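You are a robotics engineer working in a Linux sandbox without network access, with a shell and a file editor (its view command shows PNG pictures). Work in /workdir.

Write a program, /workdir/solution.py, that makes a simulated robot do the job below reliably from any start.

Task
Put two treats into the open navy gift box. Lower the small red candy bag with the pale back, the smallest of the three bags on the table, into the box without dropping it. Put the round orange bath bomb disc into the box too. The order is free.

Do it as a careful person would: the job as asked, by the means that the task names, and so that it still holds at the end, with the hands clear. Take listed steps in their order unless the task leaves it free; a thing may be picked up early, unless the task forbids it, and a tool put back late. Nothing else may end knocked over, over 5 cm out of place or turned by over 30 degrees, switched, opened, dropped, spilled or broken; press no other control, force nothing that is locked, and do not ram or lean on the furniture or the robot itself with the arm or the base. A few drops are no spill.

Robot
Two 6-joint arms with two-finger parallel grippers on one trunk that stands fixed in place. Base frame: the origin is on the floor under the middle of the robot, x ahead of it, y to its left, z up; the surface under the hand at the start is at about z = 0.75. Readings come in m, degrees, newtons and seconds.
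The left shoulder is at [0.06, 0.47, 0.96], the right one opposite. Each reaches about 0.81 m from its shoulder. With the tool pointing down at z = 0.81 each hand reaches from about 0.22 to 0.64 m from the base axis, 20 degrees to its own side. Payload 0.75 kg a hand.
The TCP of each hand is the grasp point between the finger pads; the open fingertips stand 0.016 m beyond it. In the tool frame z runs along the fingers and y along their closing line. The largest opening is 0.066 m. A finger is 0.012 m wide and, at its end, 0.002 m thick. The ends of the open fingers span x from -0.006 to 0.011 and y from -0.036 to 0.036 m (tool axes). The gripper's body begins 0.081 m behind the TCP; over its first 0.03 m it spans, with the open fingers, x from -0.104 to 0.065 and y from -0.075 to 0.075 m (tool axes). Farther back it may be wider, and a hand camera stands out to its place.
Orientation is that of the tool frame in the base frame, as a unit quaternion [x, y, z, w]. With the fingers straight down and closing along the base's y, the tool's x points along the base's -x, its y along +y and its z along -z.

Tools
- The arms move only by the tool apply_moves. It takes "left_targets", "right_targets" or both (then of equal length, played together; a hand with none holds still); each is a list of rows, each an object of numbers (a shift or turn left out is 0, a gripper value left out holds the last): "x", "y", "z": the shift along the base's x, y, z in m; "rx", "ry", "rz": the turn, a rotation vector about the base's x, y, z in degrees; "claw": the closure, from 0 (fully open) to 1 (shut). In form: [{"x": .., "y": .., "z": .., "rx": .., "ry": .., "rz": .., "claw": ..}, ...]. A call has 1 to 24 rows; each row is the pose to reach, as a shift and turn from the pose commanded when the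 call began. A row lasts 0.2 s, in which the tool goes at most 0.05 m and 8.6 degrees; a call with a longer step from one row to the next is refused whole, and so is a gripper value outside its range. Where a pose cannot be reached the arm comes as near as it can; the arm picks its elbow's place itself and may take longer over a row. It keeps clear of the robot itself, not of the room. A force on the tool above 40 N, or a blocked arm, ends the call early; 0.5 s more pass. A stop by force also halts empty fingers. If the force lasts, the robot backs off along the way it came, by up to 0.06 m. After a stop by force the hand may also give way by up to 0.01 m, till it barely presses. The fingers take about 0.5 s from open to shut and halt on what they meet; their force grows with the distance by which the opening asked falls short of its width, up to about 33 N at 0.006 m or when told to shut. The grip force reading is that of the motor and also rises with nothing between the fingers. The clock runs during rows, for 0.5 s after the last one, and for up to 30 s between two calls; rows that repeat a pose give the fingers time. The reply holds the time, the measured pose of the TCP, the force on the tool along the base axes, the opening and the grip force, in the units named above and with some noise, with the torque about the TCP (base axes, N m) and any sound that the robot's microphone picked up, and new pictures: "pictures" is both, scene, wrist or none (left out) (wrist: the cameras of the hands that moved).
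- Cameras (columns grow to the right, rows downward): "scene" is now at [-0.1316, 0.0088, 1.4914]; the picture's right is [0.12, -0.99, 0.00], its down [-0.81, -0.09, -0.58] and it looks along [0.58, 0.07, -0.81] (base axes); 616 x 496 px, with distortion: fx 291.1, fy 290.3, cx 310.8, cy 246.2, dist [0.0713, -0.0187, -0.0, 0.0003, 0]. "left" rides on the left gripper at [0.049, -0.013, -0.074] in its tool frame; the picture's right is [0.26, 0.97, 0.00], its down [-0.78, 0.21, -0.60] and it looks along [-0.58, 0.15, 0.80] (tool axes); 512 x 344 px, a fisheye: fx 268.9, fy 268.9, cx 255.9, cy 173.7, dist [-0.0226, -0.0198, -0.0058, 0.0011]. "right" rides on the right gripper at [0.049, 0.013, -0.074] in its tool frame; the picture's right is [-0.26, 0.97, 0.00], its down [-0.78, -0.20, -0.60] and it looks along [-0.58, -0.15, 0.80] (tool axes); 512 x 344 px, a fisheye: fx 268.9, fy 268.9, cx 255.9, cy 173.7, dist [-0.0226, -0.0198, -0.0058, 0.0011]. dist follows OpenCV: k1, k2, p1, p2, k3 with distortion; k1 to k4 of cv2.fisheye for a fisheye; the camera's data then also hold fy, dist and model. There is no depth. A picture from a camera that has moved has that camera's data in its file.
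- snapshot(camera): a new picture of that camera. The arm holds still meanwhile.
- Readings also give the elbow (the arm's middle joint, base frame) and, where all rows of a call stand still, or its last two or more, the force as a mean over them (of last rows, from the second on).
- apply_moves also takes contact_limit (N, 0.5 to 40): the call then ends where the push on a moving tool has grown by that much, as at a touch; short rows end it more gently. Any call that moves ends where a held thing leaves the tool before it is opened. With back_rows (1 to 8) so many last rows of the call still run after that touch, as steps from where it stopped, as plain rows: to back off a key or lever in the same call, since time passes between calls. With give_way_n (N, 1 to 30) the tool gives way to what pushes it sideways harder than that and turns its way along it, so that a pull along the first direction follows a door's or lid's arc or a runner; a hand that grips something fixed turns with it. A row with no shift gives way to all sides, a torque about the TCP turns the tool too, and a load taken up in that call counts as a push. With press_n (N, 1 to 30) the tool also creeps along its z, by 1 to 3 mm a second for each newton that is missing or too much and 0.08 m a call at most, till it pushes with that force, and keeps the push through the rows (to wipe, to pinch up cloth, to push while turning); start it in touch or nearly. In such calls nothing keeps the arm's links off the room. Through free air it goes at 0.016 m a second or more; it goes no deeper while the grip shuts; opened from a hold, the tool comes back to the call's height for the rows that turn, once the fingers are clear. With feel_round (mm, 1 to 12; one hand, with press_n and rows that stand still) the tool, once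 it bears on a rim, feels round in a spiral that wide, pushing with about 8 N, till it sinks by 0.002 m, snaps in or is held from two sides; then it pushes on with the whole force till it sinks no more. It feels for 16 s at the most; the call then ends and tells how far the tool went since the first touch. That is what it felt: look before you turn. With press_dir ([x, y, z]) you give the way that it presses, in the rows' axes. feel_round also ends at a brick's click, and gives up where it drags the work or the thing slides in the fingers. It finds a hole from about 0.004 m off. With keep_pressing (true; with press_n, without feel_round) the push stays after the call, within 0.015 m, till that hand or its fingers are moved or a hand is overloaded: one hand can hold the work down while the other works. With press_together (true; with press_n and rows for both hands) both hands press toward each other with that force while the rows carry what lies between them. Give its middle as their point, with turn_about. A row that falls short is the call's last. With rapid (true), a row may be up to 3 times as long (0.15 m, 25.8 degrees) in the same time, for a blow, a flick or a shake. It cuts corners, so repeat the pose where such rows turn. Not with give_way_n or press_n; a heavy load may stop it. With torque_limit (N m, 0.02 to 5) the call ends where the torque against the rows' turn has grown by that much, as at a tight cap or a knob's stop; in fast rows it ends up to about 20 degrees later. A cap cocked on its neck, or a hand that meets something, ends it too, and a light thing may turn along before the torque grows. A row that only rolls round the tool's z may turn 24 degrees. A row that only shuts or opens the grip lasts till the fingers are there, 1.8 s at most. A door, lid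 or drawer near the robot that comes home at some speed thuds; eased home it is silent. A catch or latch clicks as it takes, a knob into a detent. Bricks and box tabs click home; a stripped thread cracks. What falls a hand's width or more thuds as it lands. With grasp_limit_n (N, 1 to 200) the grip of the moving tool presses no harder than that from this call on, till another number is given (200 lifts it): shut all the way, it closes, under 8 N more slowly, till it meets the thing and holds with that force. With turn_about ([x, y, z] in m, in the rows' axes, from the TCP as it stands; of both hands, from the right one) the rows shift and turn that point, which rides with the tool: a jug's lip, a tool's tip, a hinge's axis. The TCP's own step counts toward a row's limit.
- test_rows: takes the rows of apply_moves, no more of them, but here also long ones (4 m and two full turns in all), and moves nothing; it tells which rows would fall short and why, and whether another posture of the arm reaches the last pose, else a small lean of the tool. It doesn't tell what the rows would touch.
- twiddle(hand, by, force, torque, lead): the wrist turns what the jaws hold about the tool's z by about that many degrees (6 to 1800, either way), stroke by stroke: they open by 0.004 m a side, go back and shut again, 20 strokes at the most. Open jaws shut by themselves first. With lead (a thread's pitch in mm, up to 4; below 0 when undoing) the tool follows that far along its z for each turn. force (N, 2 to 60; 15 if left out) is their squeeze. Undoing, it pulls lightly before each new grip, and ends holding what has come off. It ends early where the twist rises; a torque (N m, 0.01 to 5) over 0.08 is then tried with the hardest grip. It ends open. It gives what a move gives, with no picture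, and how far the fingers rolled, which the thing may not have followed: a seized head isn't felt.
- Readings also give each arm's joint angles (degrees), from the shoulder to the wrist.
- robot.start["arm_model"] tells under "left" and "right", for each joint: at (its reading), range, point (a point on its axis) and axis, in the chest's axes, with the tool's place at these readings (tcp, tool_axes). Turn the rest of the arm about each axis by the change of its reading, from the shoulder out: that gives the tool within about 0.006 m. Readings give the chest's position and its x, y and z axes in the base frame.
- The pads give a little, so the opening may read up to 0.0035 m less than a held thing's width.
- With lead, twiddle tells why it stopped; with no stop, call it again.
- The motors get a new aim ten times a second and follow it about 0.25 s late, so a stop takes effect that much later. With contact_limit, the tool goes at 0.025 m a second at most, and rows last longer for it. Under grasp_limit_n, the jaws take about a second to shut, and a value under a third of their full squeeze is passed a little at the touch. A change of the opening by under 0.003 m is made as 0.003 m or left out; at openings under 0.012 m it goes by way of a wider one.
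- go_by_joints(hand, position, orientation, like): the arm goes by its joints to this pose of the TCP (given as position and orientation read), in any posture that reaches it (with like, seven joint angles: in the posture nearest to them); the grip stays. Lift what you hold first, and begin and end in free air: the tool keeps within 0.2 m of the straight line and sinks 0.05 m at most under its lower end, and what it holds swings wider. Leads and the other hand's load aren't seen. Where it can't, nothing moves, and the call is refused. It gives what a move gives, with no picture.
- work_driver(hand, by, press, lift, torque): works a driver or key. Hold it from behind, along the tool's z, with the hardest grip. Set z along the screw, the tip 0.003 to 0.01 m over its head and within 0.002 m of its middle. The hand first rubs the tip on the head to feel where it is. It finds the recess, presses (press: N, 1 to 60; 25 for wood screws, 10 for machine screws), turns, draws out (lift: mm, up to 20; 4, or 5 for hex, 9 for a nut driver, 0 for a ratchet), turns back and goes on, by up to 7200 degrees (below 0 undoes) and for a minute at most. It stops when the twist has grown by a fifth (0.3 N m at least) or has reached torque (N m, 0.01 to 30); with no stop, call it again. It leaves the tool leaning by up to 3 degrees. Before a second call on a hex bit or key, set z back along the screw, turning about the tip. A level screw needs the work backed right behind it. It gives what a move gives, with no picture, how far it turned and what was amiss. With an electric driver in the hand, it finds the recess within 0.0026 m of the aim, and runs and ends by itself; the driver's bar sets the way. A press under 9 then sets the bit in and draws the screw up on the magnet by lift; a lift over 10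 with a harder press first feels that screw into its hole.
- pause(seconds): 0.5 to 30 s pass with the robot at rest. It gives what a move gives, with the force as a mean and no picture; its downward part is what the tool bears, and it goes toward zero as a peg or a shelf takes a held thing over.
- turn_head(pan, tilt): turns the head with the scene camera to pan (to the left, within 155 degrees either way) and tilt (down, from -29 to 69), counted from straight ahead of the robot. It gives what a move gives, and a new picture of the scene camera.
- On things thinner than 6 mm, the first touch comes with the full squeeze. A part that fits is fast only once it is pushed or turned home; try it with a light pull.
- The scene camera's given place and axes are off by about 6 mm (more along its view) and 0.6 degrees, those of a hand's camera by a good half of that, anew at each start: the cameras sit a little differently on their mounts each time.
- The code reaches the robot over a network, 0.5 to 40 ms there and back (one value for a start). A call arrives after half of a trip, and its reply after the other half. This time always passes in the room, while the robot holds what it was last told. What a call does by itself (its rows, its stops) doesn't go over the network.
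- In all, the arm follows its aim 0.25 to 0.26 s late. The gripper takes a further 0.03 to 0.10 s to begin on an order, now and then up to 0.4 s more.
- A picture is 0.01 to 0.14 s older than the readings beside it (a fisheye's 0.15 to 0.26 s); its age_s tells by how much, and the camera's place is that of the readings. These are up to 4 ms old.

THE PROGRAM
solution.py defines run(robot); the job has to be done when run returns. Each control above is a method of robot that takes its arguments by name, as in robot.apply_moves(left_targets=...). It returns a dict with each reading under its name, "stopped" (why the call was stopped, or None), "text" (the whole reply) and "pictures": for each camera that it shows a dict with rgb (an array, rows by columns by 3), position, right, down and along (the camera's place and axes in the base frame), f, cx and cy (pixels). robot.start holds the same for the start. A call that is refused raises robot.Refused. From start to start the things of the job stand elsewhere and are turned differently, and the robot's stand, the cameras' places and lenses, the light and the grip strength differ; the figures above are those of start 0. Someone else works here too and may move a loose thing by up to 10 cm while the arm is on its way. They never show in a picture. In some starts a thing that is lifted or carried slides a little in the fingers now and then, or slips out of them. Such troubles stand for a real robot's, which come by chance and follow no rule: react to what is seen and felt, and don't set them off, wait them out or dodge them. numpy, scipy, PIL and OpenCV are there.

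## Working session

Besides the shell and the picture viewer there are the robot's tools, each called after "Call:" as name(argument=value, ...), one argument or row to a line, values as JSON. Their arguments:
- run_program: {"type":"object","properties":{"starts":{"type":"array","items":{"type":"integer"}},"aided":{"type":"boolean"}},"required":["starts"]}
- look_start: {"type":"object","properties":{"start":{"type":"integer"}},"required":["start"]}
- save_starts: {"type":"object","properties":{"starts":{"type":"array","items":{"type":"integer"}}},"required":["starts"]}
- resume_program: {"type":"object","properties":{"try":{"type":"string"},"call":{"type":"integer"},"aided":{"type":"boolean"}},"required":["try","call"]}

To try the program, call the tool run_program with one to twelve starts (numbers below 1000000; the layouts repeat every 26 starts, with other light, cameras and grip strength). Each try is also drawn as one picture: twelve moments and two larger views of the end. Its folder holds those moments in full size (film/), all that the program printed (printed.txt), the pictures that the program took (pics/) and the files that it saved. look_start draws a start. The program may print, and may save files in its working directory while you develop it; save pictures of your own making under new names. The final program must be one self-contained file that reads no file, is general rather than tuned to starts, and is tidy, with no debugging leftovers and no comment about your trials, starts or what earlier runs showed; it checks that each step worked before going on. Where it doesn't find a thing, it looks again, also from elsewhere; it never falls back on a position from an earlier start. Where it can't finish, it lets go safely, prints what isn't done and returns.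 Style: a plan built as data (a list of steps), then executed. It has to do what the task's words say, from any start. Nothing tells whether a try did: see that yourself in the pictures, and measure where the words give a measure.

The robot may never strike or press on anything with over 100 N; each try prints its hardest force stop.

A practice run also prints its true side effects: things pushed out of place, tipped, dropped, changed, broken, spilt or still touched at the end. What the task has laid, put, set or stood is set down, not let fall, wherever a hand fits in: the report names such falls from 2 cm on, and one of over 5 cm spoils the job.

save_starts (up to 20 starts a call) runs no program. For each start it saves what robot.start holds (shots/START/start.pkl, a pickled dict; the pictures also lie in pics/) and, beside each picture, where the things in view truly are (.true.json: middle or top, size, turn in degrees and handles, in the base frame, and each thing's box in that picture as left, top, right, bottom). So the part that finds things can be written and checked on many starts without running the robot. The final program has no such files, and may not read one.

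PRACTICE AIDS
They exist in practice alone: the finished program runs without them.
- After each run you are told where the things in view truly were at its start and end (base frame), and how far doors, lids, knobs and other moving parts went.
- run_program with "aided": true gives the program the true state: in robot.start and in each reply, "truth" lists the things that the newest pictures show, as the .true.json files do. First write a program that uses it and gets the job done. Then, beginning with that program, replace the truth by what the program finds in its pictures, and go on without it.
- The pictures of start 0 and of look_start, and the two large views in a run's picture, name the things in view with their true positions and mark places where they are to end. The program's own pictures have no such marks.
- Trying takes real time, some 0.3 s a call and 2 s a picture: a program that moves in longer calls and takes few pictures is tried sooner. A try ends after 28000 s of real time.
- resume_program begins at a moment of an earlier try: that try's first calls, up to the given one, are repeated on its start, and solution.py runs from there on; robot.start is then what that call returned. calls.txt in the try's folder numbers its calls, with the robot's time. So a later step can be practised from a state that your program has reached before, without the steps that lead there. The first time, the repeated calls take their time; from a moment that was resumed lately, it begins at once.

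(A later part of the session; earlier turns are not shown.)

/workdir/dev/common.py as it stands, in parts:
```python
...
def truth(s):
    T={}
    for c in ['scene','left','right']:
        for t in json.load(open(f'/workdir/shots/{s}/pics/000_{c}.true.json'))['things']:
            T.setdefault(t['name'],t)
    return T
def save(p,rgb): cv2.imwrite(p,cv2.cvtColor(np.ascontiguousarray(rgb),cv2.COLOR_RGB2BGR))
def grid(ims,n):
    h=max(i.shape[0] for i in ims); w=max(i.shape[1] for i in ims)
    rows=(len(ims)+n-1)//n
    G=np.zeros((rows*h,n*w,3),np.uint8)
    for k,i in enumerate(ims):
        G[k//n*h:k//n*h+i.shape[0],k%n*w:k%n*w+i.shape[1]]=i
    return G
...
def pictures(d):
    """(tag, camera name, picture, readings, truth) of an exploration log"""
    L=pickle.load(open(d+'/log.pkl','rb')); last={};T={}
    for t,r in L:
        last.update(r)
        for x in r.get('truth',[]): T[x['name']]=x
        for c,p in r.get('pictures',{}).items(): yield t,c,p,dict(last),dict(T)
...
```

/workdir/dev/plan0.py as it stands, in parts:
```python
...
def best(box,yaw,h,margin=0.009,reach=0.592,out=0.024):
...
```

View /workdir/dev/g0.png

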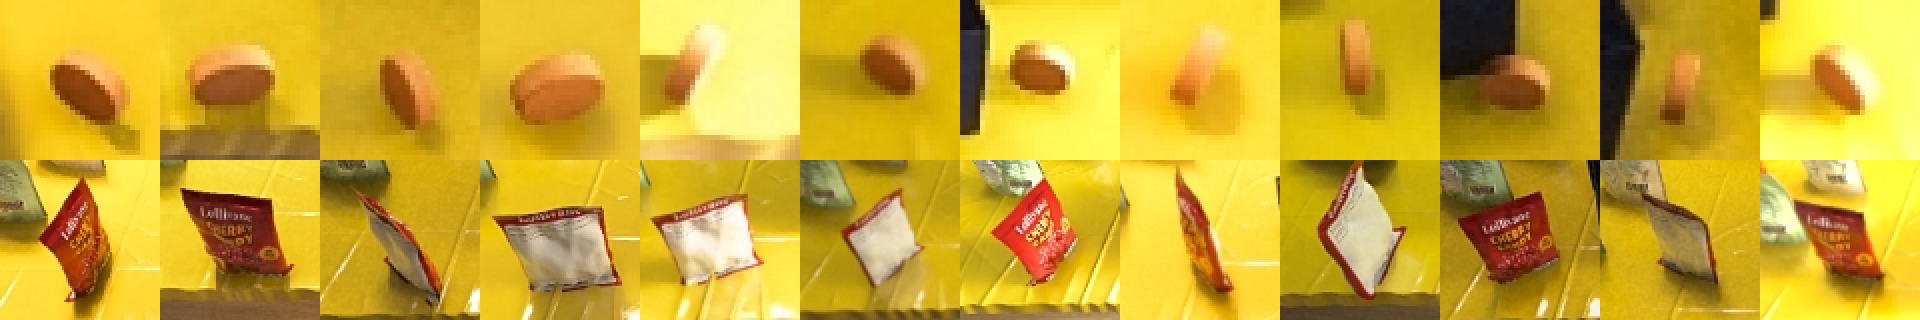

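View /workdir/dev/g1.png

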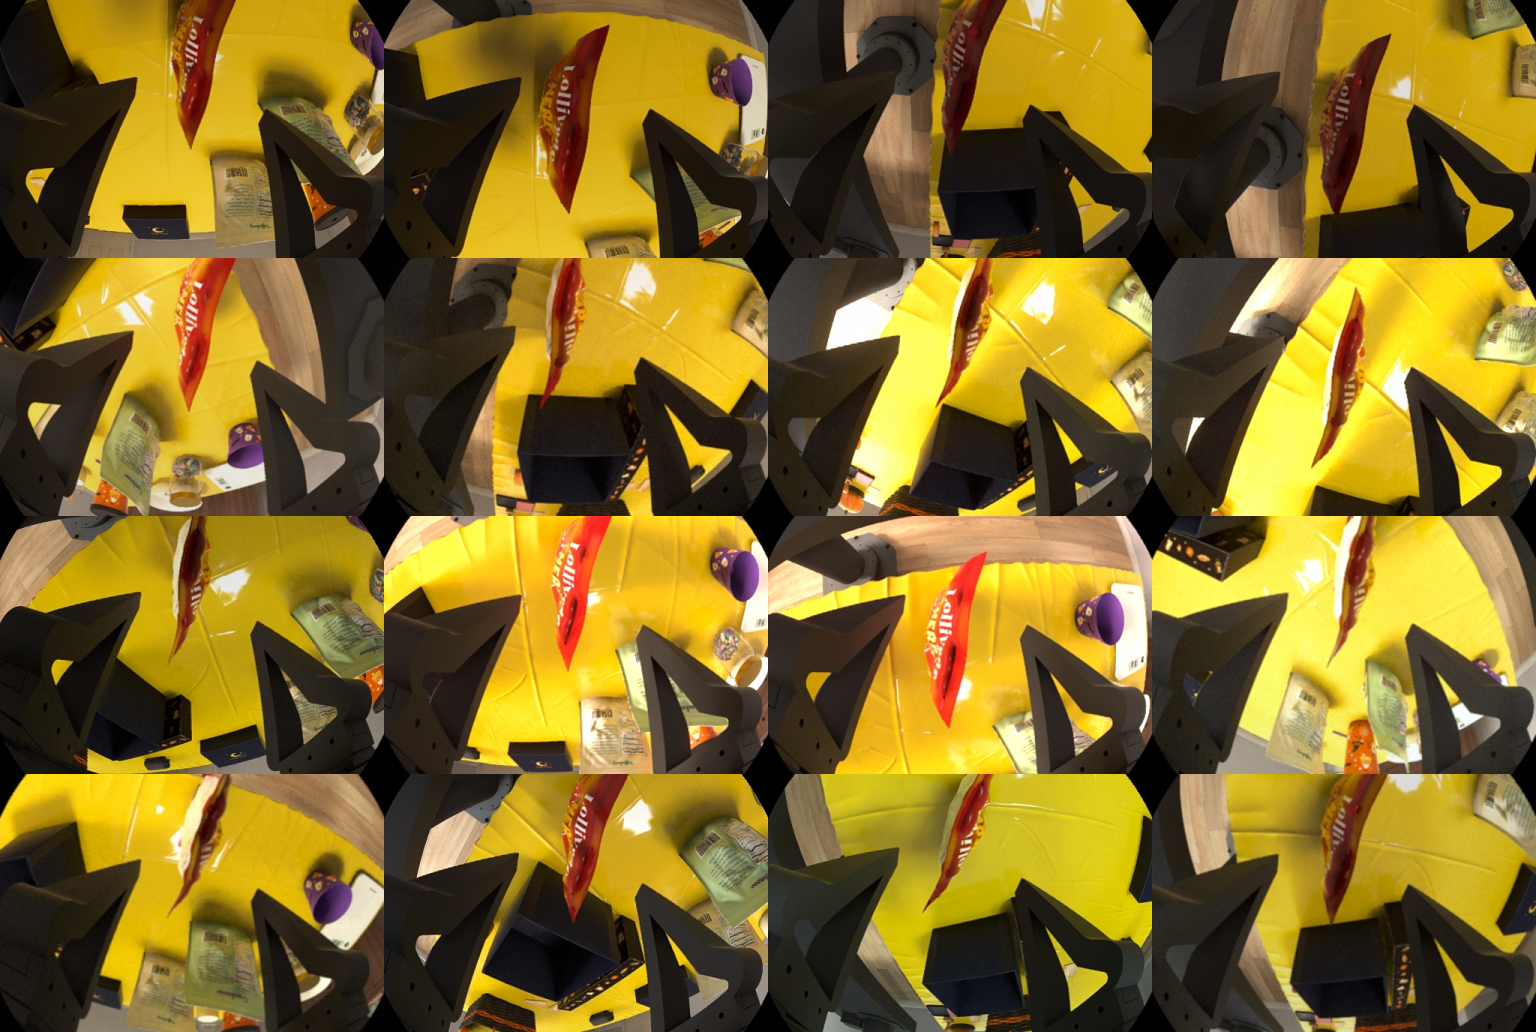

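View /workdir/dev/g2.png

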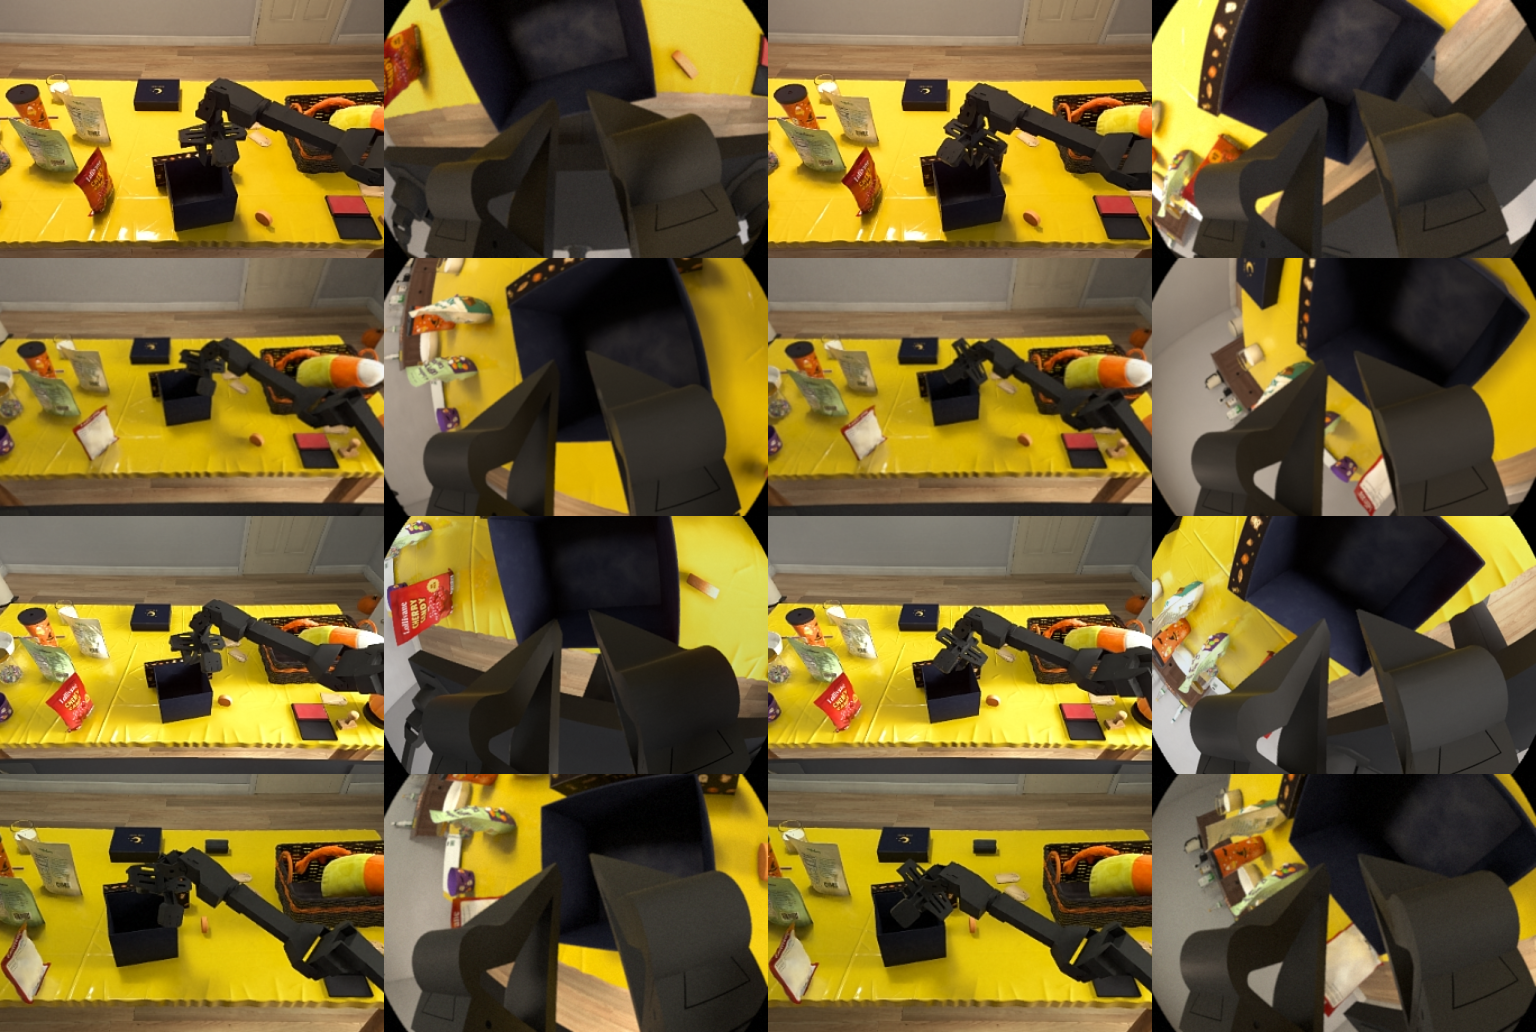

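```bash
cd /workdir; ls; ls dev runs; cat dev/common.py; cat dev/fric.py
```

```text
__pycache__
dev
pics
runs
shots
solution.py
start0
dev:
common.py
explore_base.py
fingers.py
fric.py
g0.png
g1.png
g2.png
geo.py
kinerr.py
plan0.py

runs:
003_start0
004_start0
005_start1
005_start10
005_start13
005_start14
005_start17
005_start2
005_start22
005_start23
005_start24
005_start4
005_start8
005_start9
006_start17
006_start2
007_start17
007_start2
import pickle, json, numpy as np, cv2, os, glob
def load(s):
    return pickle.load(open(f'/workdir/shots/{s}/start.pkl','rb'))
def truth(s):
    T={}
    for c in ['scene','left','right']:
        for t in json.load(open(f'/workdir/shots/{s}/pics/000_{c}.true.json'))['things']:
            T.setdefault(t['name'],t)
    return T
def save(p,rgb): cv2.imwrite(p,cv2.cvtColor(np.ascontiguousarray(rgb),cv2.COLOR_RGB2BGR))
def grid(ims,n):
    h=max(i.shape[0] for i in ims); w=max(i.shape[1] for i in ims)
    rows=(len(ims)+n-1)//n
    G=np.zeros((rows*h,n*w,3),np.uint8)
    for k,i in enumerate(ims):
        G[k//n*h:k//n*h+i.shape[0],k%n*w:k%n*w+i.shape[1]]=i
    return G
from scipy.spatial.transform import Rotation as Rot
class Cam:
    def __init__(s,p):
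        s.p=p; s.rgb=p.get('rgb'); s.pos=np.array(p['position'],float)
        M=np.array([p['right'],p['down'],p['along']],float).T
        U,_,Vt=np.linalg.svd(M); s.R=U@Vt
        s.K=np.array([[p['f'],0,p['cx']],[0,p['fy'],p['cy']],[0,0,1.]]); s.D=np.array(p['dist'],float); s.fish=p['model']=='fisheye'
    def proj(s,P,R=None,pos=None):
        R=s.R if R is None else R; pos=s.pos if pos is None else pos
        q=(np.asarray(P,float)-pos)@R
        k=s.D
        if s.fish:
            r=np.hypot(q[...,0],q[...,1])+1e-12; t=np.arctan2(r,q[...,2]); t2=t*t
            g=t*(1+t2*(k[0]+t2*(k[1]+t2*(k[2]+t2*k[3]))))/r
            x,y=q[...,0]*g,q[...,1]*g
        else:
            x,y=q[...,0]/q[...,2],q[...,1]/q[...,2]; r2=x*x+y*y; g=1+r2*(k[0]+r2*(k[1]+r2*k[4]))
            x,y=x*g+2*k[2]*x*y+k[3]*(r2+2*x*x),y*g+k[2]*(r2+2*y*y)+2*k[3]*x*y
        return np.stack([s.K[0,0]*x+s.K[0,2],s.K[1,1]*y+s.K[1,2]],-1)
    def rays(s,uv):
        uv=np.asarray(uv,float).reshape(-1,1,2)
        n=(cv2.fisheye.undistortPoints(uv,s.K,s.D) if s.fish else cv2.undistortPoints(uv,s.K,s.D)).reshape(-1,2)
        d=np.c_[n,np.ones(len(n))]; d/=np.linalg.norm(d,axis=1)[:,None]
        return d@s.R.T
def boxpts(c,yaw,size,z0=0.75):
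    a=np.radians(yaw); u=np.array([np.cos(a),np.sin(a),0]); v=np.array([-np.sin(a),np.cos(a),0])
    return np.array([[c[0],c[1],z0+k*size[2]]+u*i*size[0]/2+v*j*size[1]/2 for k in (0,1) for i,j in ((-1,-1),(1,-1),(1,1),(-1,1))])
EDGES=[(0,1),(1,2),(2,3),(3,0),(4,5),(5,6),(6,7),(7,4),(0,4),(1,5),(2,6),(3,7)]
def drawbox(im,cam,P,col=(0,255,0),sc=1,off=(0,0),**kw):
    for a,b in EDGES:
        q=(cam.proj(np.linspace(P[a],P[b],12),**kw)-off+0.5)*sc-0.5
        cv2.polylines(im,[np.round(q*16).astype(np.int32)],False,col,1,cv2.LINE_AA,4)
def gamma(im,g=0.6): return (255*(im/255.)**g).astype(np.uint8)
def pictures(d):
    """(tag, camera name, picture, readings, truth) of an exploration log"""
    L=pickle.load(open(d+'/log.pkl','rb')); last={};T={}
    for t,r in L:
        last.update(r)
        for x in r.get('truth',[]): T[x['name']]=x
        for c,p in r.get('pictures',{}).items(): yield t,c,p,dict(last),dict(T)
SET=[1,2,4,8,9,10,13,14,17,22,23,24]
from common import *
import sys,io,contextlib
A,Bl,Cl=np.hypot(.06,.3),.3,.19974; OFF=np.arctan2(.06,.3)
C=np.array([[0,0,1],[0,1,0],[-1,0,0.]])
def SH(h): return np.array([0.06,0.47 if h=='left' else -0.47,0.96])
def fk(h,q):
    Rf=Rot.from_euler('ZY',[q[0],q[1]+q[2]-np.pi/2]); Ru=Rot.from_euler('ZY',[q[0],q[1]+OFF-np.pi/2])
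    R=Rf*Rot.from_euler('XYX',q[3:]); return SH(h)+Ru.apply([A,0,0])+Rf.apply([Bl,0,0])+R.apply([Cl,0,0]),R*Rot.from_matrix(C)
def ik(h,p,R):
    w=p-Cl*R.apply([0,0,1])-SH(h); d=np.linalg.norm(w); az=np.arctan2(w[1],w[0]); el=np.arcsin(w[2]/d)
    e=np.arccos(np.clip((d*d-A*A-Bl*Bl)/(2*A*Bl),-1,1)); up=el+np.arctan2(Bl*np.sin(e),A+Bl*np.cos(e))
    q1=np.pi/2-up-OFF;q2=e+OFF
    Rf=Rot.from_euler('ZY',[az,q1+q2-np.pi/2]); return np.r_[az,q1,q2,(Rf.inv()*R*Rot.from_matrix(C.T)).as_euler('XYX')]
def jac(h,q):
    p,R=fk(h,q);J=[]
    for i in range(6):
        d=np.zeros(6);d[i]=1e-5;p2,R2=fk(h,q+d);J.append(np.r_[p2-p,(R2*R.inv()).as_rotvec()]/1e-5)
    return np.array(J).T
def replay(d):
    L=pickle.load(open(d+'/log.pkl','rb')); it=iter(L[1:]); calls=[]
    class F:
        start=L[0][1]
        def __getattr__(s,n):
            def f(**k): r=next(it)[1]; calls.append((n,k,r)); return r
            return f
    g={}; exec(open(d+'/solution.py').read().replace('finally: dump()','finally: pass'),g)
    with contextlib.redirect_stdout(io.StringIO()): g['run'](F())
    return L[0][1],calls
if __name__=='__main__':
  np.set_printoptions(precision=2,suppress=True,linewidth=200)
  ALL=[]
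  for s in (1,2,4,8,9,10,13,14,22,24):
    S,calls=replay(f'../runs/005_start{s}')
    cmd={h:[np.array(S[h+'_position']),Rot.from_quat(S[h+'_orientation'])] for h in('left','right')}
    qq={h:ik(h,*cmd[h]) for h in cmd}; rows=[]
    for n,k,r in calls:
        if s==22 and r.get('pictures'): print(r['clock'],[(x['centre'],x['yaw']) for x in r['truth'] if x['name']=='navy gift box'],r['right_position'],r['left_position'])
        for h in cmd:
            if h+'_targets' in k:
                w=k[h+'_targets'][-1]; cmd[h]=[cmd[h][0]+[w['x'],w['y'],w['z']],Rot.from_rotvec(np.radians([w['rx'],w['ry'],w['rz']]))*cmd[h][1]]
                q=ik(h,np.array(r[h+'_position']),Rot.from_quat(r[h+'_orientation'])); qc=ik(h,*cmd[h])
                tau=-jac(h,q).T@np.r_[r[h+'_contact_force'],r[h+'_ft_torque']]
                if s==2: print(h[0],'dq',np.degrees(q-qq[h]),'e',np.degrees(qc-q),'tau',tau)
                rows.append((h,np.degrees(q-qq[h]),np.degrees(qc-q),tau)); qq[h]=q
    for h in cmd:
        e=np.array([r[2] for r in rows if r[0]==h]);t=np.array([r[3] for r in rows if r[0]==h])
        fit=[np.polyfit(t[:,j],e[:,j],1) for j in range(6)]
        print(s,h[0],'band',(e.max(0)-e.min(0))/2,'deg/Nm',np.array(fit)[:,0],'res',np.array([np.std(e[:,j]-np.polyval(fit[j],t[:,j])) for j in range(6)]))
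```

```bash
cd /workdir; cat dev/explore_base.py; cat dev/kinerr.py; cat dev/plan0.py
```

```text
import numpy as np, pickle, time
from scipy.spatial.transform import Rotation as Rot
LOG=[]
def down(yaw=0., lean=(0,0,0)):
    return Rot.from_rotvec(np.radians(lean))*Rot.from_euler('z',yaw,degrees=True)*Rot.from_quat([0,1,0,0])
class R:
    def __init__(s,robot): s.r=robot; s.last=dict(robot.start); LOG.append(('start',robot.start))
    def note(s,tag,rep):
        s.last.update(rep); LOG.append((tag,rep)); return rep
    def pose(s,h): return np.array(s.last[h+'_position']),Rot.from_quat(s.last[h+'_orientation'])
    def go(s,h,p,rot=None,claw=None,step=0.035,ang=7,pictures='none',tag='',hold=0,**kw):
        p0,r0=s.pose(h)
        d=np.array(p)-p0; w=np.degrees((rot*r0.inv()).as_rotvec()) if rot is not None else np.zeros(3)
        n=max(1,int(np.ceil(max(np.linalg.norm(d)/step,np.linalg.norm(w)/ang))))
        parts=int(np.ceil(n/20)); m=int(np.ceil(n/parts))
        for k in range(parts):
            rows=[]
            for i in range(1,m+1):
                f=i/m/parts
                row=dict(zip('x y z rx ry rz'.split(),map(float,np.r_[d*f,w*f])))
                if claw is not None: row['claw']=claw
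                rows.append(row)
            if k==parts-1: rows+= [rows[-1]]*hold
            rep=s.r.apply_moves(**{h+'_targets':rows},pictures=pictures if k==parts-1 else 'none',**kw)
            s.note(tag or 'go',rep)
            if rep['stopped']: print('STOP',rep['stopped']); break
        p1,r1=s.pose(h)
        print(tag,h,'err',np.round((p1-p)*1000,1),np.round(np.degrees((r1*rot.inv()).as_rotvec()),1) if rot is not None else '', 'F',rep[h+'_contact_force'],'w',rep[h+'_grip_width'],rep[h+'_grasp_force'],'t',rep['clock'])
        return rep
    def snap(s,c,tag=''):
        return s.note(tag or 'snap',s.r.snapshot(camera=c))
def dump(): pickle.dump(LOG,open('log.pkl','wb'))
from common import *
from scipy.optimize import least_squares
from scipy.ndimage import map_coordinates
SIZE=(0.173,0.157,0.131)
def finger_mask(cam,p,R,w,grow=0.004):
    m=np.zeros(cam.rgb.shape[:2],np.uint8)
    prof=[(0.016,-0.003,0.009,0,0.002),(-0.035,-0.017,0.023,0.003,0.021),(-0.05,-0.023,0.032,0.004,0.025),(-0.065,-0.025,0.032,0.005,0.026)]
    for sg in(-1,1):
        rings=[np.array([[x,sg*(w/2+y),z] for x,y in((a-grow,c-grow),(b+grow,c-grow),(b+grow,d+grow),(a-grow,d+grow))]) for z,a,b,c,d in prof]
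        rings[0][:,2]+=grow
        fine=[r for A,B in zip(rings,rings[1:]) for r in np.linspace(A,B,6)]
        for A,B in zip(fine,fine[1:]):
            q=cam.proj(p+R.apply(np.r_[A,B])); cv2.fillConvexPoly(m,cv2.convexHull(np.round(q).astype(np.int32)),1)
    yy,xx=np.mgrid[:m.shape[0],:m.shape[1]]
    m[np.hypot(xx-cam.K[0,2],yy-cam.K[1,2])>245]=1
    return m
FACES=[(0,3,2,1),(4,5,6,7),(0,1,5,4),(1,2,6,5),(2,3,7,6),(3,0,4,7)]
def outline(P,eye):
    c=P.mean(0); E={}
    for f in FACES:
        m=P[list(f)].mean(0)
        if (m-c)@(eye-m)>0:
            for a,b in zip(f,f[1:]+f[:1]):
                if (b,a) in E: del E[(b,a)]
                else: E[(a,b)]=1
    return list(E)
def fit(cam,p,R,w,P,verbose=False):
    mask=finger_mask(cam,p,R,w); G=np.log(cam.rgb[...,1].astype(float)+25)
    def pose(x):
        D=Rot.from_rotvec(x[:3]); return D.as_matrix()@cam.R, p+x[3:]+D.apply(cam.pos-p)
    def samples(x):
        Rc,pc=pose(x); X=[];N=[]
        for a,b in outline(P,pc):
            S=P[a]+np.linspace(.06,.94,20)[:,None]*(P[b]-P[a]); t=cam.proj(S+1e-3*(P[b]-P[a]),Rc,pc)-cam.proj(S,Rc,pc)
            n=np.c_[-t[:,1],t[:,0]]; X.append(S);N.append(n/np.linalg.norm(n,axis=1)[:,None])
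        X=np.vstack(X);N=np.vstack(N); q=cam.proj(X,Rc,pc); return X,N,q
    look=lambda I,q,o=1,c=0:map_coordinates(I,[q[...,1],q[...,0]],order=o,cval=c)
    Gb=cv2.GaussianBlur(G,(0,0),2); best=None
    for ry in np.radians(np.arange(-9,9.1,1)):
      for rx in np.radians(np.arange(-9,9.1,1)):
        for rz in np.radians([-4,0,4]):
            x=np.r_[rx,ry,rz,0,0,0]; X,N,q=samples(x); ok=(look(mask,q+4*N,0,1)==0)&(look(mask,q-4*N,0,1)==0)
            sc=np.clip(look(Gb,q+4*N)-look(Gb,q-4*N),-1,1)[ok].sum()
            if best is None or sc>best[0]: best=(sc,x)
    x=best[1]; Gs=cv2.GaussianBlur(cam.rgb[...,1].astype(float),(0,0),0.8)
    for rng in (8,6,4,3,3):
        X,N,q=samples(x); s=np.arange(-rng,rng+.01,.25)
        Q=q[:,None]+s[None,:,None]*N[:,None]; a=look(Gs,Q+N[:,None]);b=look(Gs,Q-N[:,None]); g=a-b
        k=g.argmax(1); i=np.arange(len(q)); ok=(look(mask,Q,0,1).max(1)==0)&(g[i,k]>35)&(k>0)&(k<len(s)-1)
        tq=Q[i,k]
        f=lambda x:np.r_[((cam.proj(X[ok],*pose(x))-tq[ok])*N[ok]).sum(1)/1.0,x[:3]/0.1,x[3:]/0.02]
        r=least_squares(f,x,loss='cauchy'); x=r.x
    J=r.jac; cov=np.linalg.inv(J.T@J); res=f(x)[:-6]
    return x,np.sqrt(np.diag(cov)),(np.abs(res)<1).sum(),len(res),pose(x),mask
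if __name__=='__main__':
  ims=[]
  for h in('left','right'):
    for s in range(26):
        S=load(s);T=truth(s)['navy gift box']; cam=Cam(S['pictures'][h]); p=np.array(S[h+'_position']);R=Rot.from_quat(S[h+'_orientation'])
        P=boxpts(T['centre'],T['yaw'],SIZE)
        x,sd,n,m,(Rc,pc),mask=fit(cam,p,R,0.066,P)
        print(h,s,np.round(np.degrees(x[:3]),1),np.round(x[3:]*1000),'sd',np.round(np.degrees(sd[:3]),1),np.round(sd[3:]*1000),n,m)
        im=gamma(cam.rgb); im[mask>0]//=2; drawbox(im,cam,P,(255,0,0)); drawbox(im,cam,P,R=Rc,pos=pc)
        if s in(1,2,3,4,13,24): ims.append(im)
  save('g0.png',grid(ims,4))
from common import *
def hullpts(rings,step=0.009):
    out=[]
    rings=[np.array(r,float) for r in rings]
    def seg(a,b): return np.linspace(a,b,max(2,int(np.ceil(np.abs(b-a).max()/step))+1))
    for A,B in zip(rings,rings[1:]):
        for r in seg(A,B):
            for e in seg(r[[0,1]],r[[3,2]]):
                out.append(seg(e[0],e[1]))
    return np.vstack(out)
def ringz(z,a,b,c,d): return [[a,c,z],[b,c,z],[b,d,z],[a,d,z]]
def ringy(y,pts): return [[x,y,z] for x,z in pts]
def grip(w,side):
    P=[]
    for sg in(-1,1):
        P.append(hullpts([ringz(z,a,b,sg*(w/2+c),sg*(w/2+d)) for z,a,b,c,d in[(0.016,-0.004,0.009,0,0.002),(-0.033,-0.017,0.022,0.003,0.021),(-0.055,-0.024,0.031,0.004,0.025),(-0.08,-0.018,0.025,0.005,0.026)]]))
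    r=lambda y,a,b:ringy(y,[(a,-.081),(b,-.081),(b,-.105),(a,-.105)])
    P.append(hullpts([r(-.075,-.016,.024),r(-.02,-.03,.037),r(.02,-.03,.037),r(.075,-.016,.024)]))
    P.append(hullpts([ringy(y,[(-.102,-.097),(-.06,-.114),(-.07,-.14),(-.112,-.122)]) for y in(-.022,.022)]))
    P.append(hullpts([ringy(y,[(-.06,-.114),(-.03,-.1),(-.03,-.12),(-.06,-.125)]) for y in(-.015,.015)]))
    P.append(hullpts([ringz(z,-.03,.03,-.02,.02) for z in(-.105,-.16)]))
    P.append(hullpts([ringy(side*y,[(.03,-.082),(.056,-.069),(.066,-.081),(.056,-.092)]) for y in(.004,.024)]))
    return np.vstack(P)
def down(yaw): return Rot.from_euler('z',yaw,degrees=True)*Rot.from_quat([0,1,0,0])
HU,HV=0.085,0.077
def best(box,yaw,h,margin=0.009,reach=0.592,out=0.024):
    sh=np.array([0.06,0.47*(1 if h=='left' else -1),0.96]); G=grip(0.028,-1 if h=='left' else 1)
    G=np.vstack([G]+[[[0.003+0.025*np.cos(t),y,out+0.025*np.sin(t)]] for t in np.arange(0,6.28,.4) for y in(-.008,.008)])
    az=np.arctan2(*(np.array(box)-sh[:2])[::-1]); B=Rot.from_euler('z',yaw,degrees=True)
    uv=np.array([[u,v] for u in np.arange(-.06,.061,.006) for v in np.arange(-.054,.055,.006)]); res=[]
    for tilt in(0,5,10,15,20,25,30,35):
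      for da in((0,) if tilt==0 else(-45,-20,0,20,45)):
        a=az+np.radians(da); L=Rot.from_rotvec(np.radians(tilt)*np.array([np.sin(a),-np.cos(a),0]))
        for y in np.arange(-165,166,7.5):
            R=L*down(np.degrees(az)+y); g=(B.inv()*R).apply(G)
            xy=B.apply(np.c_[uv,0*uv[:,0]])[:,:2]+box; wr=-0.2*R.apply([0,0,1])
            ok=np.linalg.norm(np.c_[xy,np.full(len(xy),0.83)]+wr-sh,axis=1)<reach
            if not ok.any(): continue
            d=np.maximum(np.abs(uv[ok,0,None]+g[:,0])-HU,np.abs(uv[ok,1,None]+g[:,1])-HV)
            z=np.where(np.abs(d)<margin,0.881+0.003-g[:,2],np.where(d>0,0.86-g[:,2],0.753-g[:,2])).max(1)
            k=z.argmin(); fall=z[k]+g[:,2].min()-0.753
            res.append((fall+tilt*1e-4,round(fall*1000),tilt,da,y,uv[ok][k].round(3)))
    return min(res,key=lambda r:r[0])[1:] if res else None
if __name__=='__main__':
  print(len(grip(0.03,1)))
  for s in (0,2,3,4,5,6,7,9,10,11,16,17,18,19,20,22,25):
    T=truth(s)['navy gift box']; print(s,'R',best(T['centre'][:2],T['yaw'],'right'),'L',best(T['centre'][:2],T['yaw'],'left'),flush=True)
```

```bash
cd /workdir/dev; python3 -c "
from common import *
for s in range(26):
    T=truth(s); print(s,[(n[:5],np.round(T[n]['centre'][:2],3).tolist(),round(T[n]['yaw'])) for n in ('navy gift box','bath bomb disc','candy bag') if n in T])
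print(truth(0))
ims=[]
for s in (2,13,22,9):
    for t,c,p,r,T in pictures(f'../runs/005_start{s}'):
        if t=='survey': ims.append(p['rgb'])
save('g0.png',grid(ims,2))
"
```

```text
0 [('navy ', [0.494, 0.051], 102), ('bath ', [0.368, -0.259], -93), ('candy', [0.384, 0.299], 25)]
1 [('navy ', [0.389, -0.016], 102), ('bath ', [0.329, -0.201], -133), ('candy', [0.405, 0.277], -15)]
2 [('navy ', [0.438, 0.034], 102), ('bath ', [0.34, -0.264], 95), ('candy', [0.355, 0.274], -98)]
3 [('navy ', [0.464, 0.026], 102), ('bath ', [0.484, -0.218], -98), ('candy', [0.315, 0.177], -130)]
4 [('navy ', [0.464, 0.084], 102), ('bath ', [0.448, -0.139], -157), ('candy', [0.332, 0.296], 49)]
5 [('navy ', [0.494, 0.085], 102), ('bath ', [0.495, -0.178], -89), ('candy', [0.513, 0.367], 21)]
6 [('navy ', [0.464, 0.193], 102), ('bath ', [0.524, -0.055], 14), ('candy', [0.356, 0.423], -112)]
7 [('navy ', [0.494, -0.061], 102), ('bath ', [0.381, -0.207], -108), ('candy', [0.495, 0.263], -136)]
8 [('navy ', [0.423, -0.016], 102), ('bath ', [0.343, -0.213], -79), ('candy', [0.344, 0.231], 98)]
9 [('navy ', [0.522, -0.066], 102), ('bath ', [0.302, -0.251], 143), ('candy', [0.359, 0.191], 111)]
10 [('navy ', [0.606, 0.034], 102), ('bath ', [0.43, -0.218], -132), ('candy', [0.421, 0.318], 145)]
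11 [('navy ', [0.464, 0.1], 102), ('bath ', [0.532, -0.126], -153), ('candy', [0.467, 0.234], -2)]
12 [('navy ', [0.391, -0.016], 102), ('bath ', [0.332, -0.174], -99), ('candy', [0.42, 0.25], 99)]
13 [('navy ', [0.43, 0.034], 102), ('bath ', [0.419, -0.117], -104), ('candy', [0.359, 0.38], -19)]
14 [('navy ', [0.405, -0.016], 102), ('bath ', [0.384, -0.298], -34), ('candy', [0.408, 0.233], -148)]
15 [('navy ', [0.455, 0.034], 102), ('bath ', [0.378, -0.147], 50), ('candy', [0.329, 0.317], 57)]
16 [('navy ', [0.575, 0.034], 102), ('bath ', [0.558, -0.139], -38), ('candy', [0.441, 0.275], 169)]
17 [('navy ', [0.514, 0.132], 102), ('bath ', [0.563, -0.043], 4), ('candy', [0.371, 0.404], 176)]
18 [('navy ', [0.588, 0.034], 102), ('bath ', [0.411, -0.134], -78), ('candy', [0.568, 0.294], 172)]
19 [('navy ', [0.544, -0.004], 102), ('bath ', [0.405, -0.264], 7), ('candy', [0.48, 0.294], 119)]
20 [('navy ', [0.544, 0.028], 102), ('bath ', [0.414, -0.187], 67), ('candy', [0.383, 0.217], 74)]
21 [('navy ', [0.401, -0.066], 102), ('bath ', [0.331, -0.348], 91), ('candy', [0.412, 0.257], -8)]
22 [('navy ', [0.464, 0.063], 102), ('bath ', [0.375, -0.035], -99), ('candy', [0.367, 0.278], -62)]
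23 [('navy ', [0.494, -0.072], 102), ('bath ', [0.496, -0.223], -17), ('candy', [0.5, 0.232], 62)]
24 [('navy ', [0.462, 0.034], 102), ('bath ', [0.338, -0.107], 41), ('candy', [0.45, 0.336], -105)]
25 [('navy ', [0.514, 0.121], 102), ('bath ', [0.478, -0.173], 108), ('candy', [0.398, 0.279], -84)]
{'candy bag': {'name': 'candy bag', 'centre': [0.384, 0.299, 0.835], 'size': [0.13, 0.04, 0.17], 'yaw': 25.0, 'tilt': 0, 'foot_top_z': [0.75, 0.92], 'box': [220, 187, 248, 255]}, 'navy gift box': {'name': 'navy gift box', 'centre': [0.494, 0.051, 0.816], 'size': [0.173, 0.157, 0.131], 'yaw': 102.0, 'tilt': 0, 'foot_top_z': [0.75, 0.881], 'box': [292, 172, 356, 241]}, 'bath bomb disc': {'name': 'bath bomb disc', 'centre': [0.368, -0.259, 0.773], 'size': [0.05, 0.016, 0.047], 'yaw': -93.0, 'tilt': 0, 'foot_top_z': [0.75, 0.797], 'box': [414, 251, 432, 264]}, 'bath bomb box flap': {'name': 'bath bomb box flap', 'centre': [0.577, 0.189, 0.803], 'handles': [[0.562, 0.186, 0.802]], 'moves': 'turns', 'axis': [0.0, 0.0, -1.0], 'pivot': [0.595, 0.193, 0.75], 'now': 0.0, 'shut_open': [0.0, 150.0]}, 'pouch of crispy chocolates': {'name': 'pouch of crispy chocolates', 'centre': [0.55, 0.465, 0.845], 'size': [0.17, 0.065, 0.19], 'yaw': 78.0, 'tilt': 0, 'foot_top_z': [0.75, 0.94], 'box': [162, 145, 224, 205]}, 'black bath bomb box': {'name': 'black bath bomb box', 'centre': [0.602, 0.065, 0.804], 'size': [0.252, 0.036, 0.108], 'yaw': 101.0, 'tilt': 0, 'foot_top_z': [0.75, 0.857], 'box': [283, 168, 361, 203]}, 'pouch of peanut butter cups': {'name': 'pouch of peanut butter cups', 'centre': [0.695, 0.375, 0.847], 'size': [0.165, 0.073, 0.195], 'yaw': 68.0, 'tilt': 0, 'foot_top_z': [0.75, 0.945], 'box': [207, 121, 259, 179]}}
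```

View /workdir/dev/g0.png

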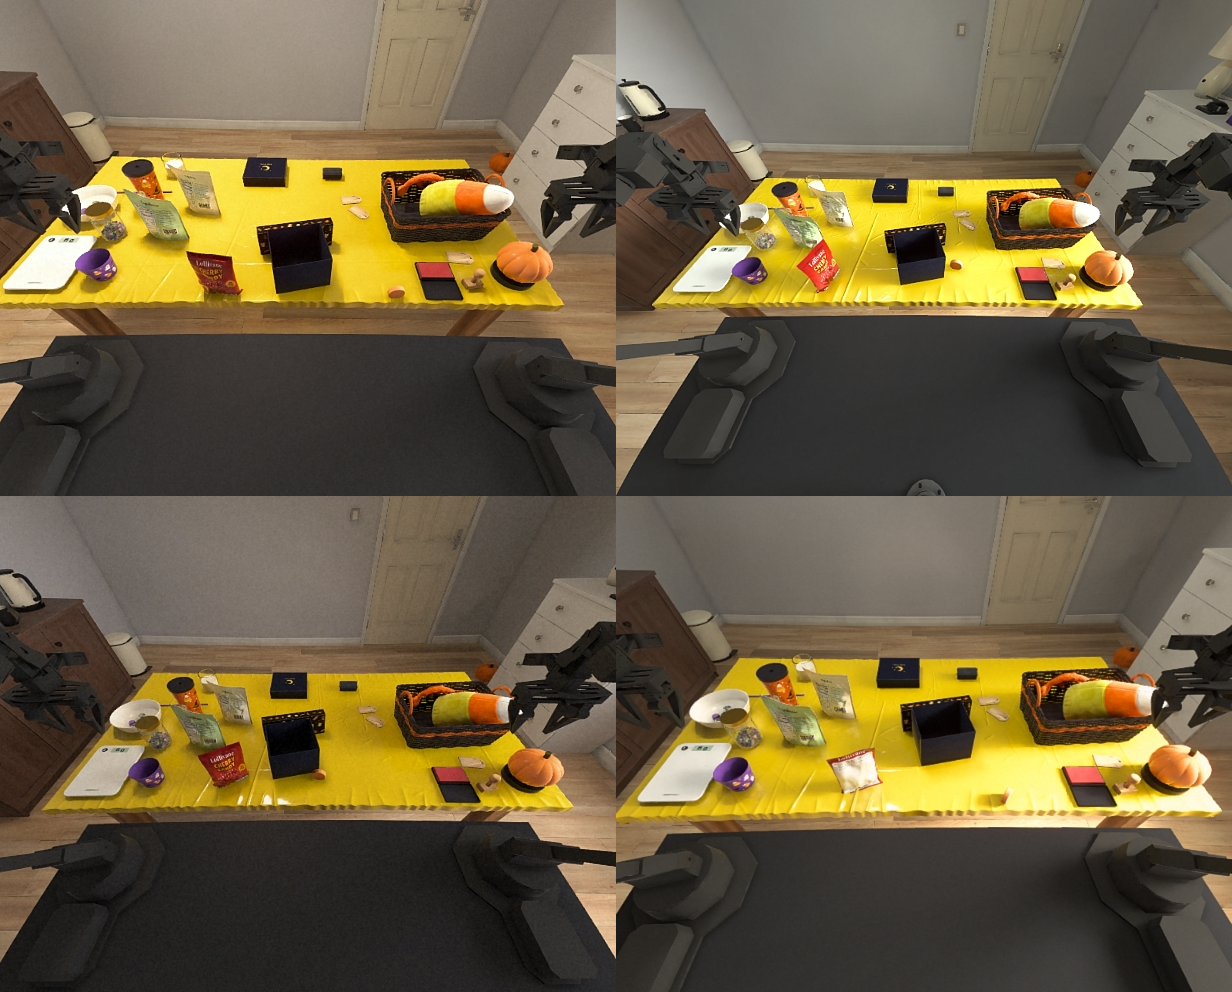

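```bash
cd /workdir/dev; python3 fric.py | tail -22; python3 -c "
from plan0 import *
T=truth(2)['navy gift box']; print(best(T['centre'][:2],T['yaw'],'right'))
"
```

```text
9 l band [0.35 0.88 1.07 0.34 0.71 0.42] deg/Nm [-0.01  0.04  0.07  1.59 -0.03 -2.48] res [0.23 0.69 0.69 0.19 0.51 0.31]
9 r band [0.91 1.56 1.4  1.14 1.68 1.11] deg/Nm [ 0.2   0.4  -0.03 -5.07  0.23 -7.06] res [0.53 0.86 0.9  0.8  0.87 0.77]
10 l band [0.16 0.81 1.03 0.25 0.82 0.43] deg/Nm [-0.14 -0.02  0.08  0.19 -0.02 -0.56] res [0.11 0.65 0.63 0.18 0.53 0.34]
10 r band [0.5  1.65 1.87 1.75 1.46 1.74] deg/Nm [ 0.29  0.43 -0.07 -4.99  0.25  1.03] res [0.28 0.79 1.1  1.01 1.06 1.13]
13 l band [0.25 1.11 1.18 0.19 0.92 0.47] deg/Nm [-0.85 -0.01  0.18  0.66 -0.1   0.85] res [0.14 0.97 0.28 0.1  0.59 0.29]
13 r band [0.56 1.7  1.43 1.03 1.43 1.27] deg/Nm [-0.12  0.24 -0.03  0.08  0.14 11.27] res [0.31 0.94 0.79 0.55 0.99 0.5 ]
14 l band [0.53 1.32 1.   0.62 0.93 0.57] deg/Nm [ 0.07  0.04  0.12  0.86 -0.2  -6.18] res [0.37 1.03 0.54 0.31 0.41 0.39]
14 r band [0.57 1.55 1.84 0.91 1.67 0.99] deg/Nm [-0.04  0.31 -0.06  0.65  0.29  3.13] res [0.32 0.83 1.04 0.59 0.69 0.55]
6.2 [([0.464, 0.063, 0.816], 102.0)] [0.2813, -0.4993, 1.1008] [0.2808, 0.5022, 1.1027]
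10.6 [([0.464, 0.063, 0.816], 102.0)] [0.3757, -0.0326, 0.896] [0.2802, 0.5022, 1.1025]
11.5 [([0.464, 0.074, 0.816], 100.0)] [0.3755, -0.0348, 0.8401] [0.2801, 0.5022, 1.1024]
12.6 [([0.462, 0.088, 0.816], 97.0)] [0.3739, -0.0343, 0.8371] [0.28, 0.5022, 1.1024]
18.9 [([0.462, 0.088, 0.816], 97.0)] [0.4419, 0.0631, 0.9712] [0.2793, 0.5022, 1.1022]
21.0 [([0.462, 0.088, 0.816], 97.0)] [0.4429, 0.0693, 0.9606] [0.2792, 0.5022, 1.1023]
29.7 [([0.462, 0.088, 0.816], 97.0)] [0.2809, -0.4971, 1.104] [0.3701, 0.2764, 1.0069]
30.6 [([0.462, 0.088, 0.816], 97.0)] [0.2809, -0.4971, 1.1042] [0.3677, 0.2778, 0.9609]
32.2 [([0.462, 0.088, 0.816], 97.0)] [0.281, -0.4972, 1.1049] [0.3646, 0.2793, 0.9529]
34.3 [([0.462, 0.088, 0.816], 97.0)] [0.281, -0.4973, 1.1054] [0.3693, 0.2753, 0.9636]
22 l band [0.32 0.87 1.04 0.35 0.57 0.53] deg/Nm [ 0.22  0.09  0.13 -0.08 -0.04 -1.87] res [0.18 0.71 0.43 0.28 0.43 0.34]
22 r band [0.39 1.61 1.46 1.3  1.5  1.82] deg/Nm [ 0.04  0.24 -0.02  0.24  0.15  3.85] res [0.22 0.87 0.93 0.68 1.05 0.84]
24 l band [0.17 1.13 0.45 0.56 0.7  0.89] deg/Nm [0.09 0.11 0.04 1.18 0.02 9.47] res [0.1  0.72 0.28 0.24 0.54 0.41]
24 r band [0.64 1.94 1.94 1.3  1.89 1.77] deg/Nm [ 0.3   0.42 -0.04 -0.47  0.15 14.77] res [0.32 1.13 1.38 0.64 1.31 0.54]
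(0, 10, 0, np.float64(135.0), array([0.012, 0.024]))
```

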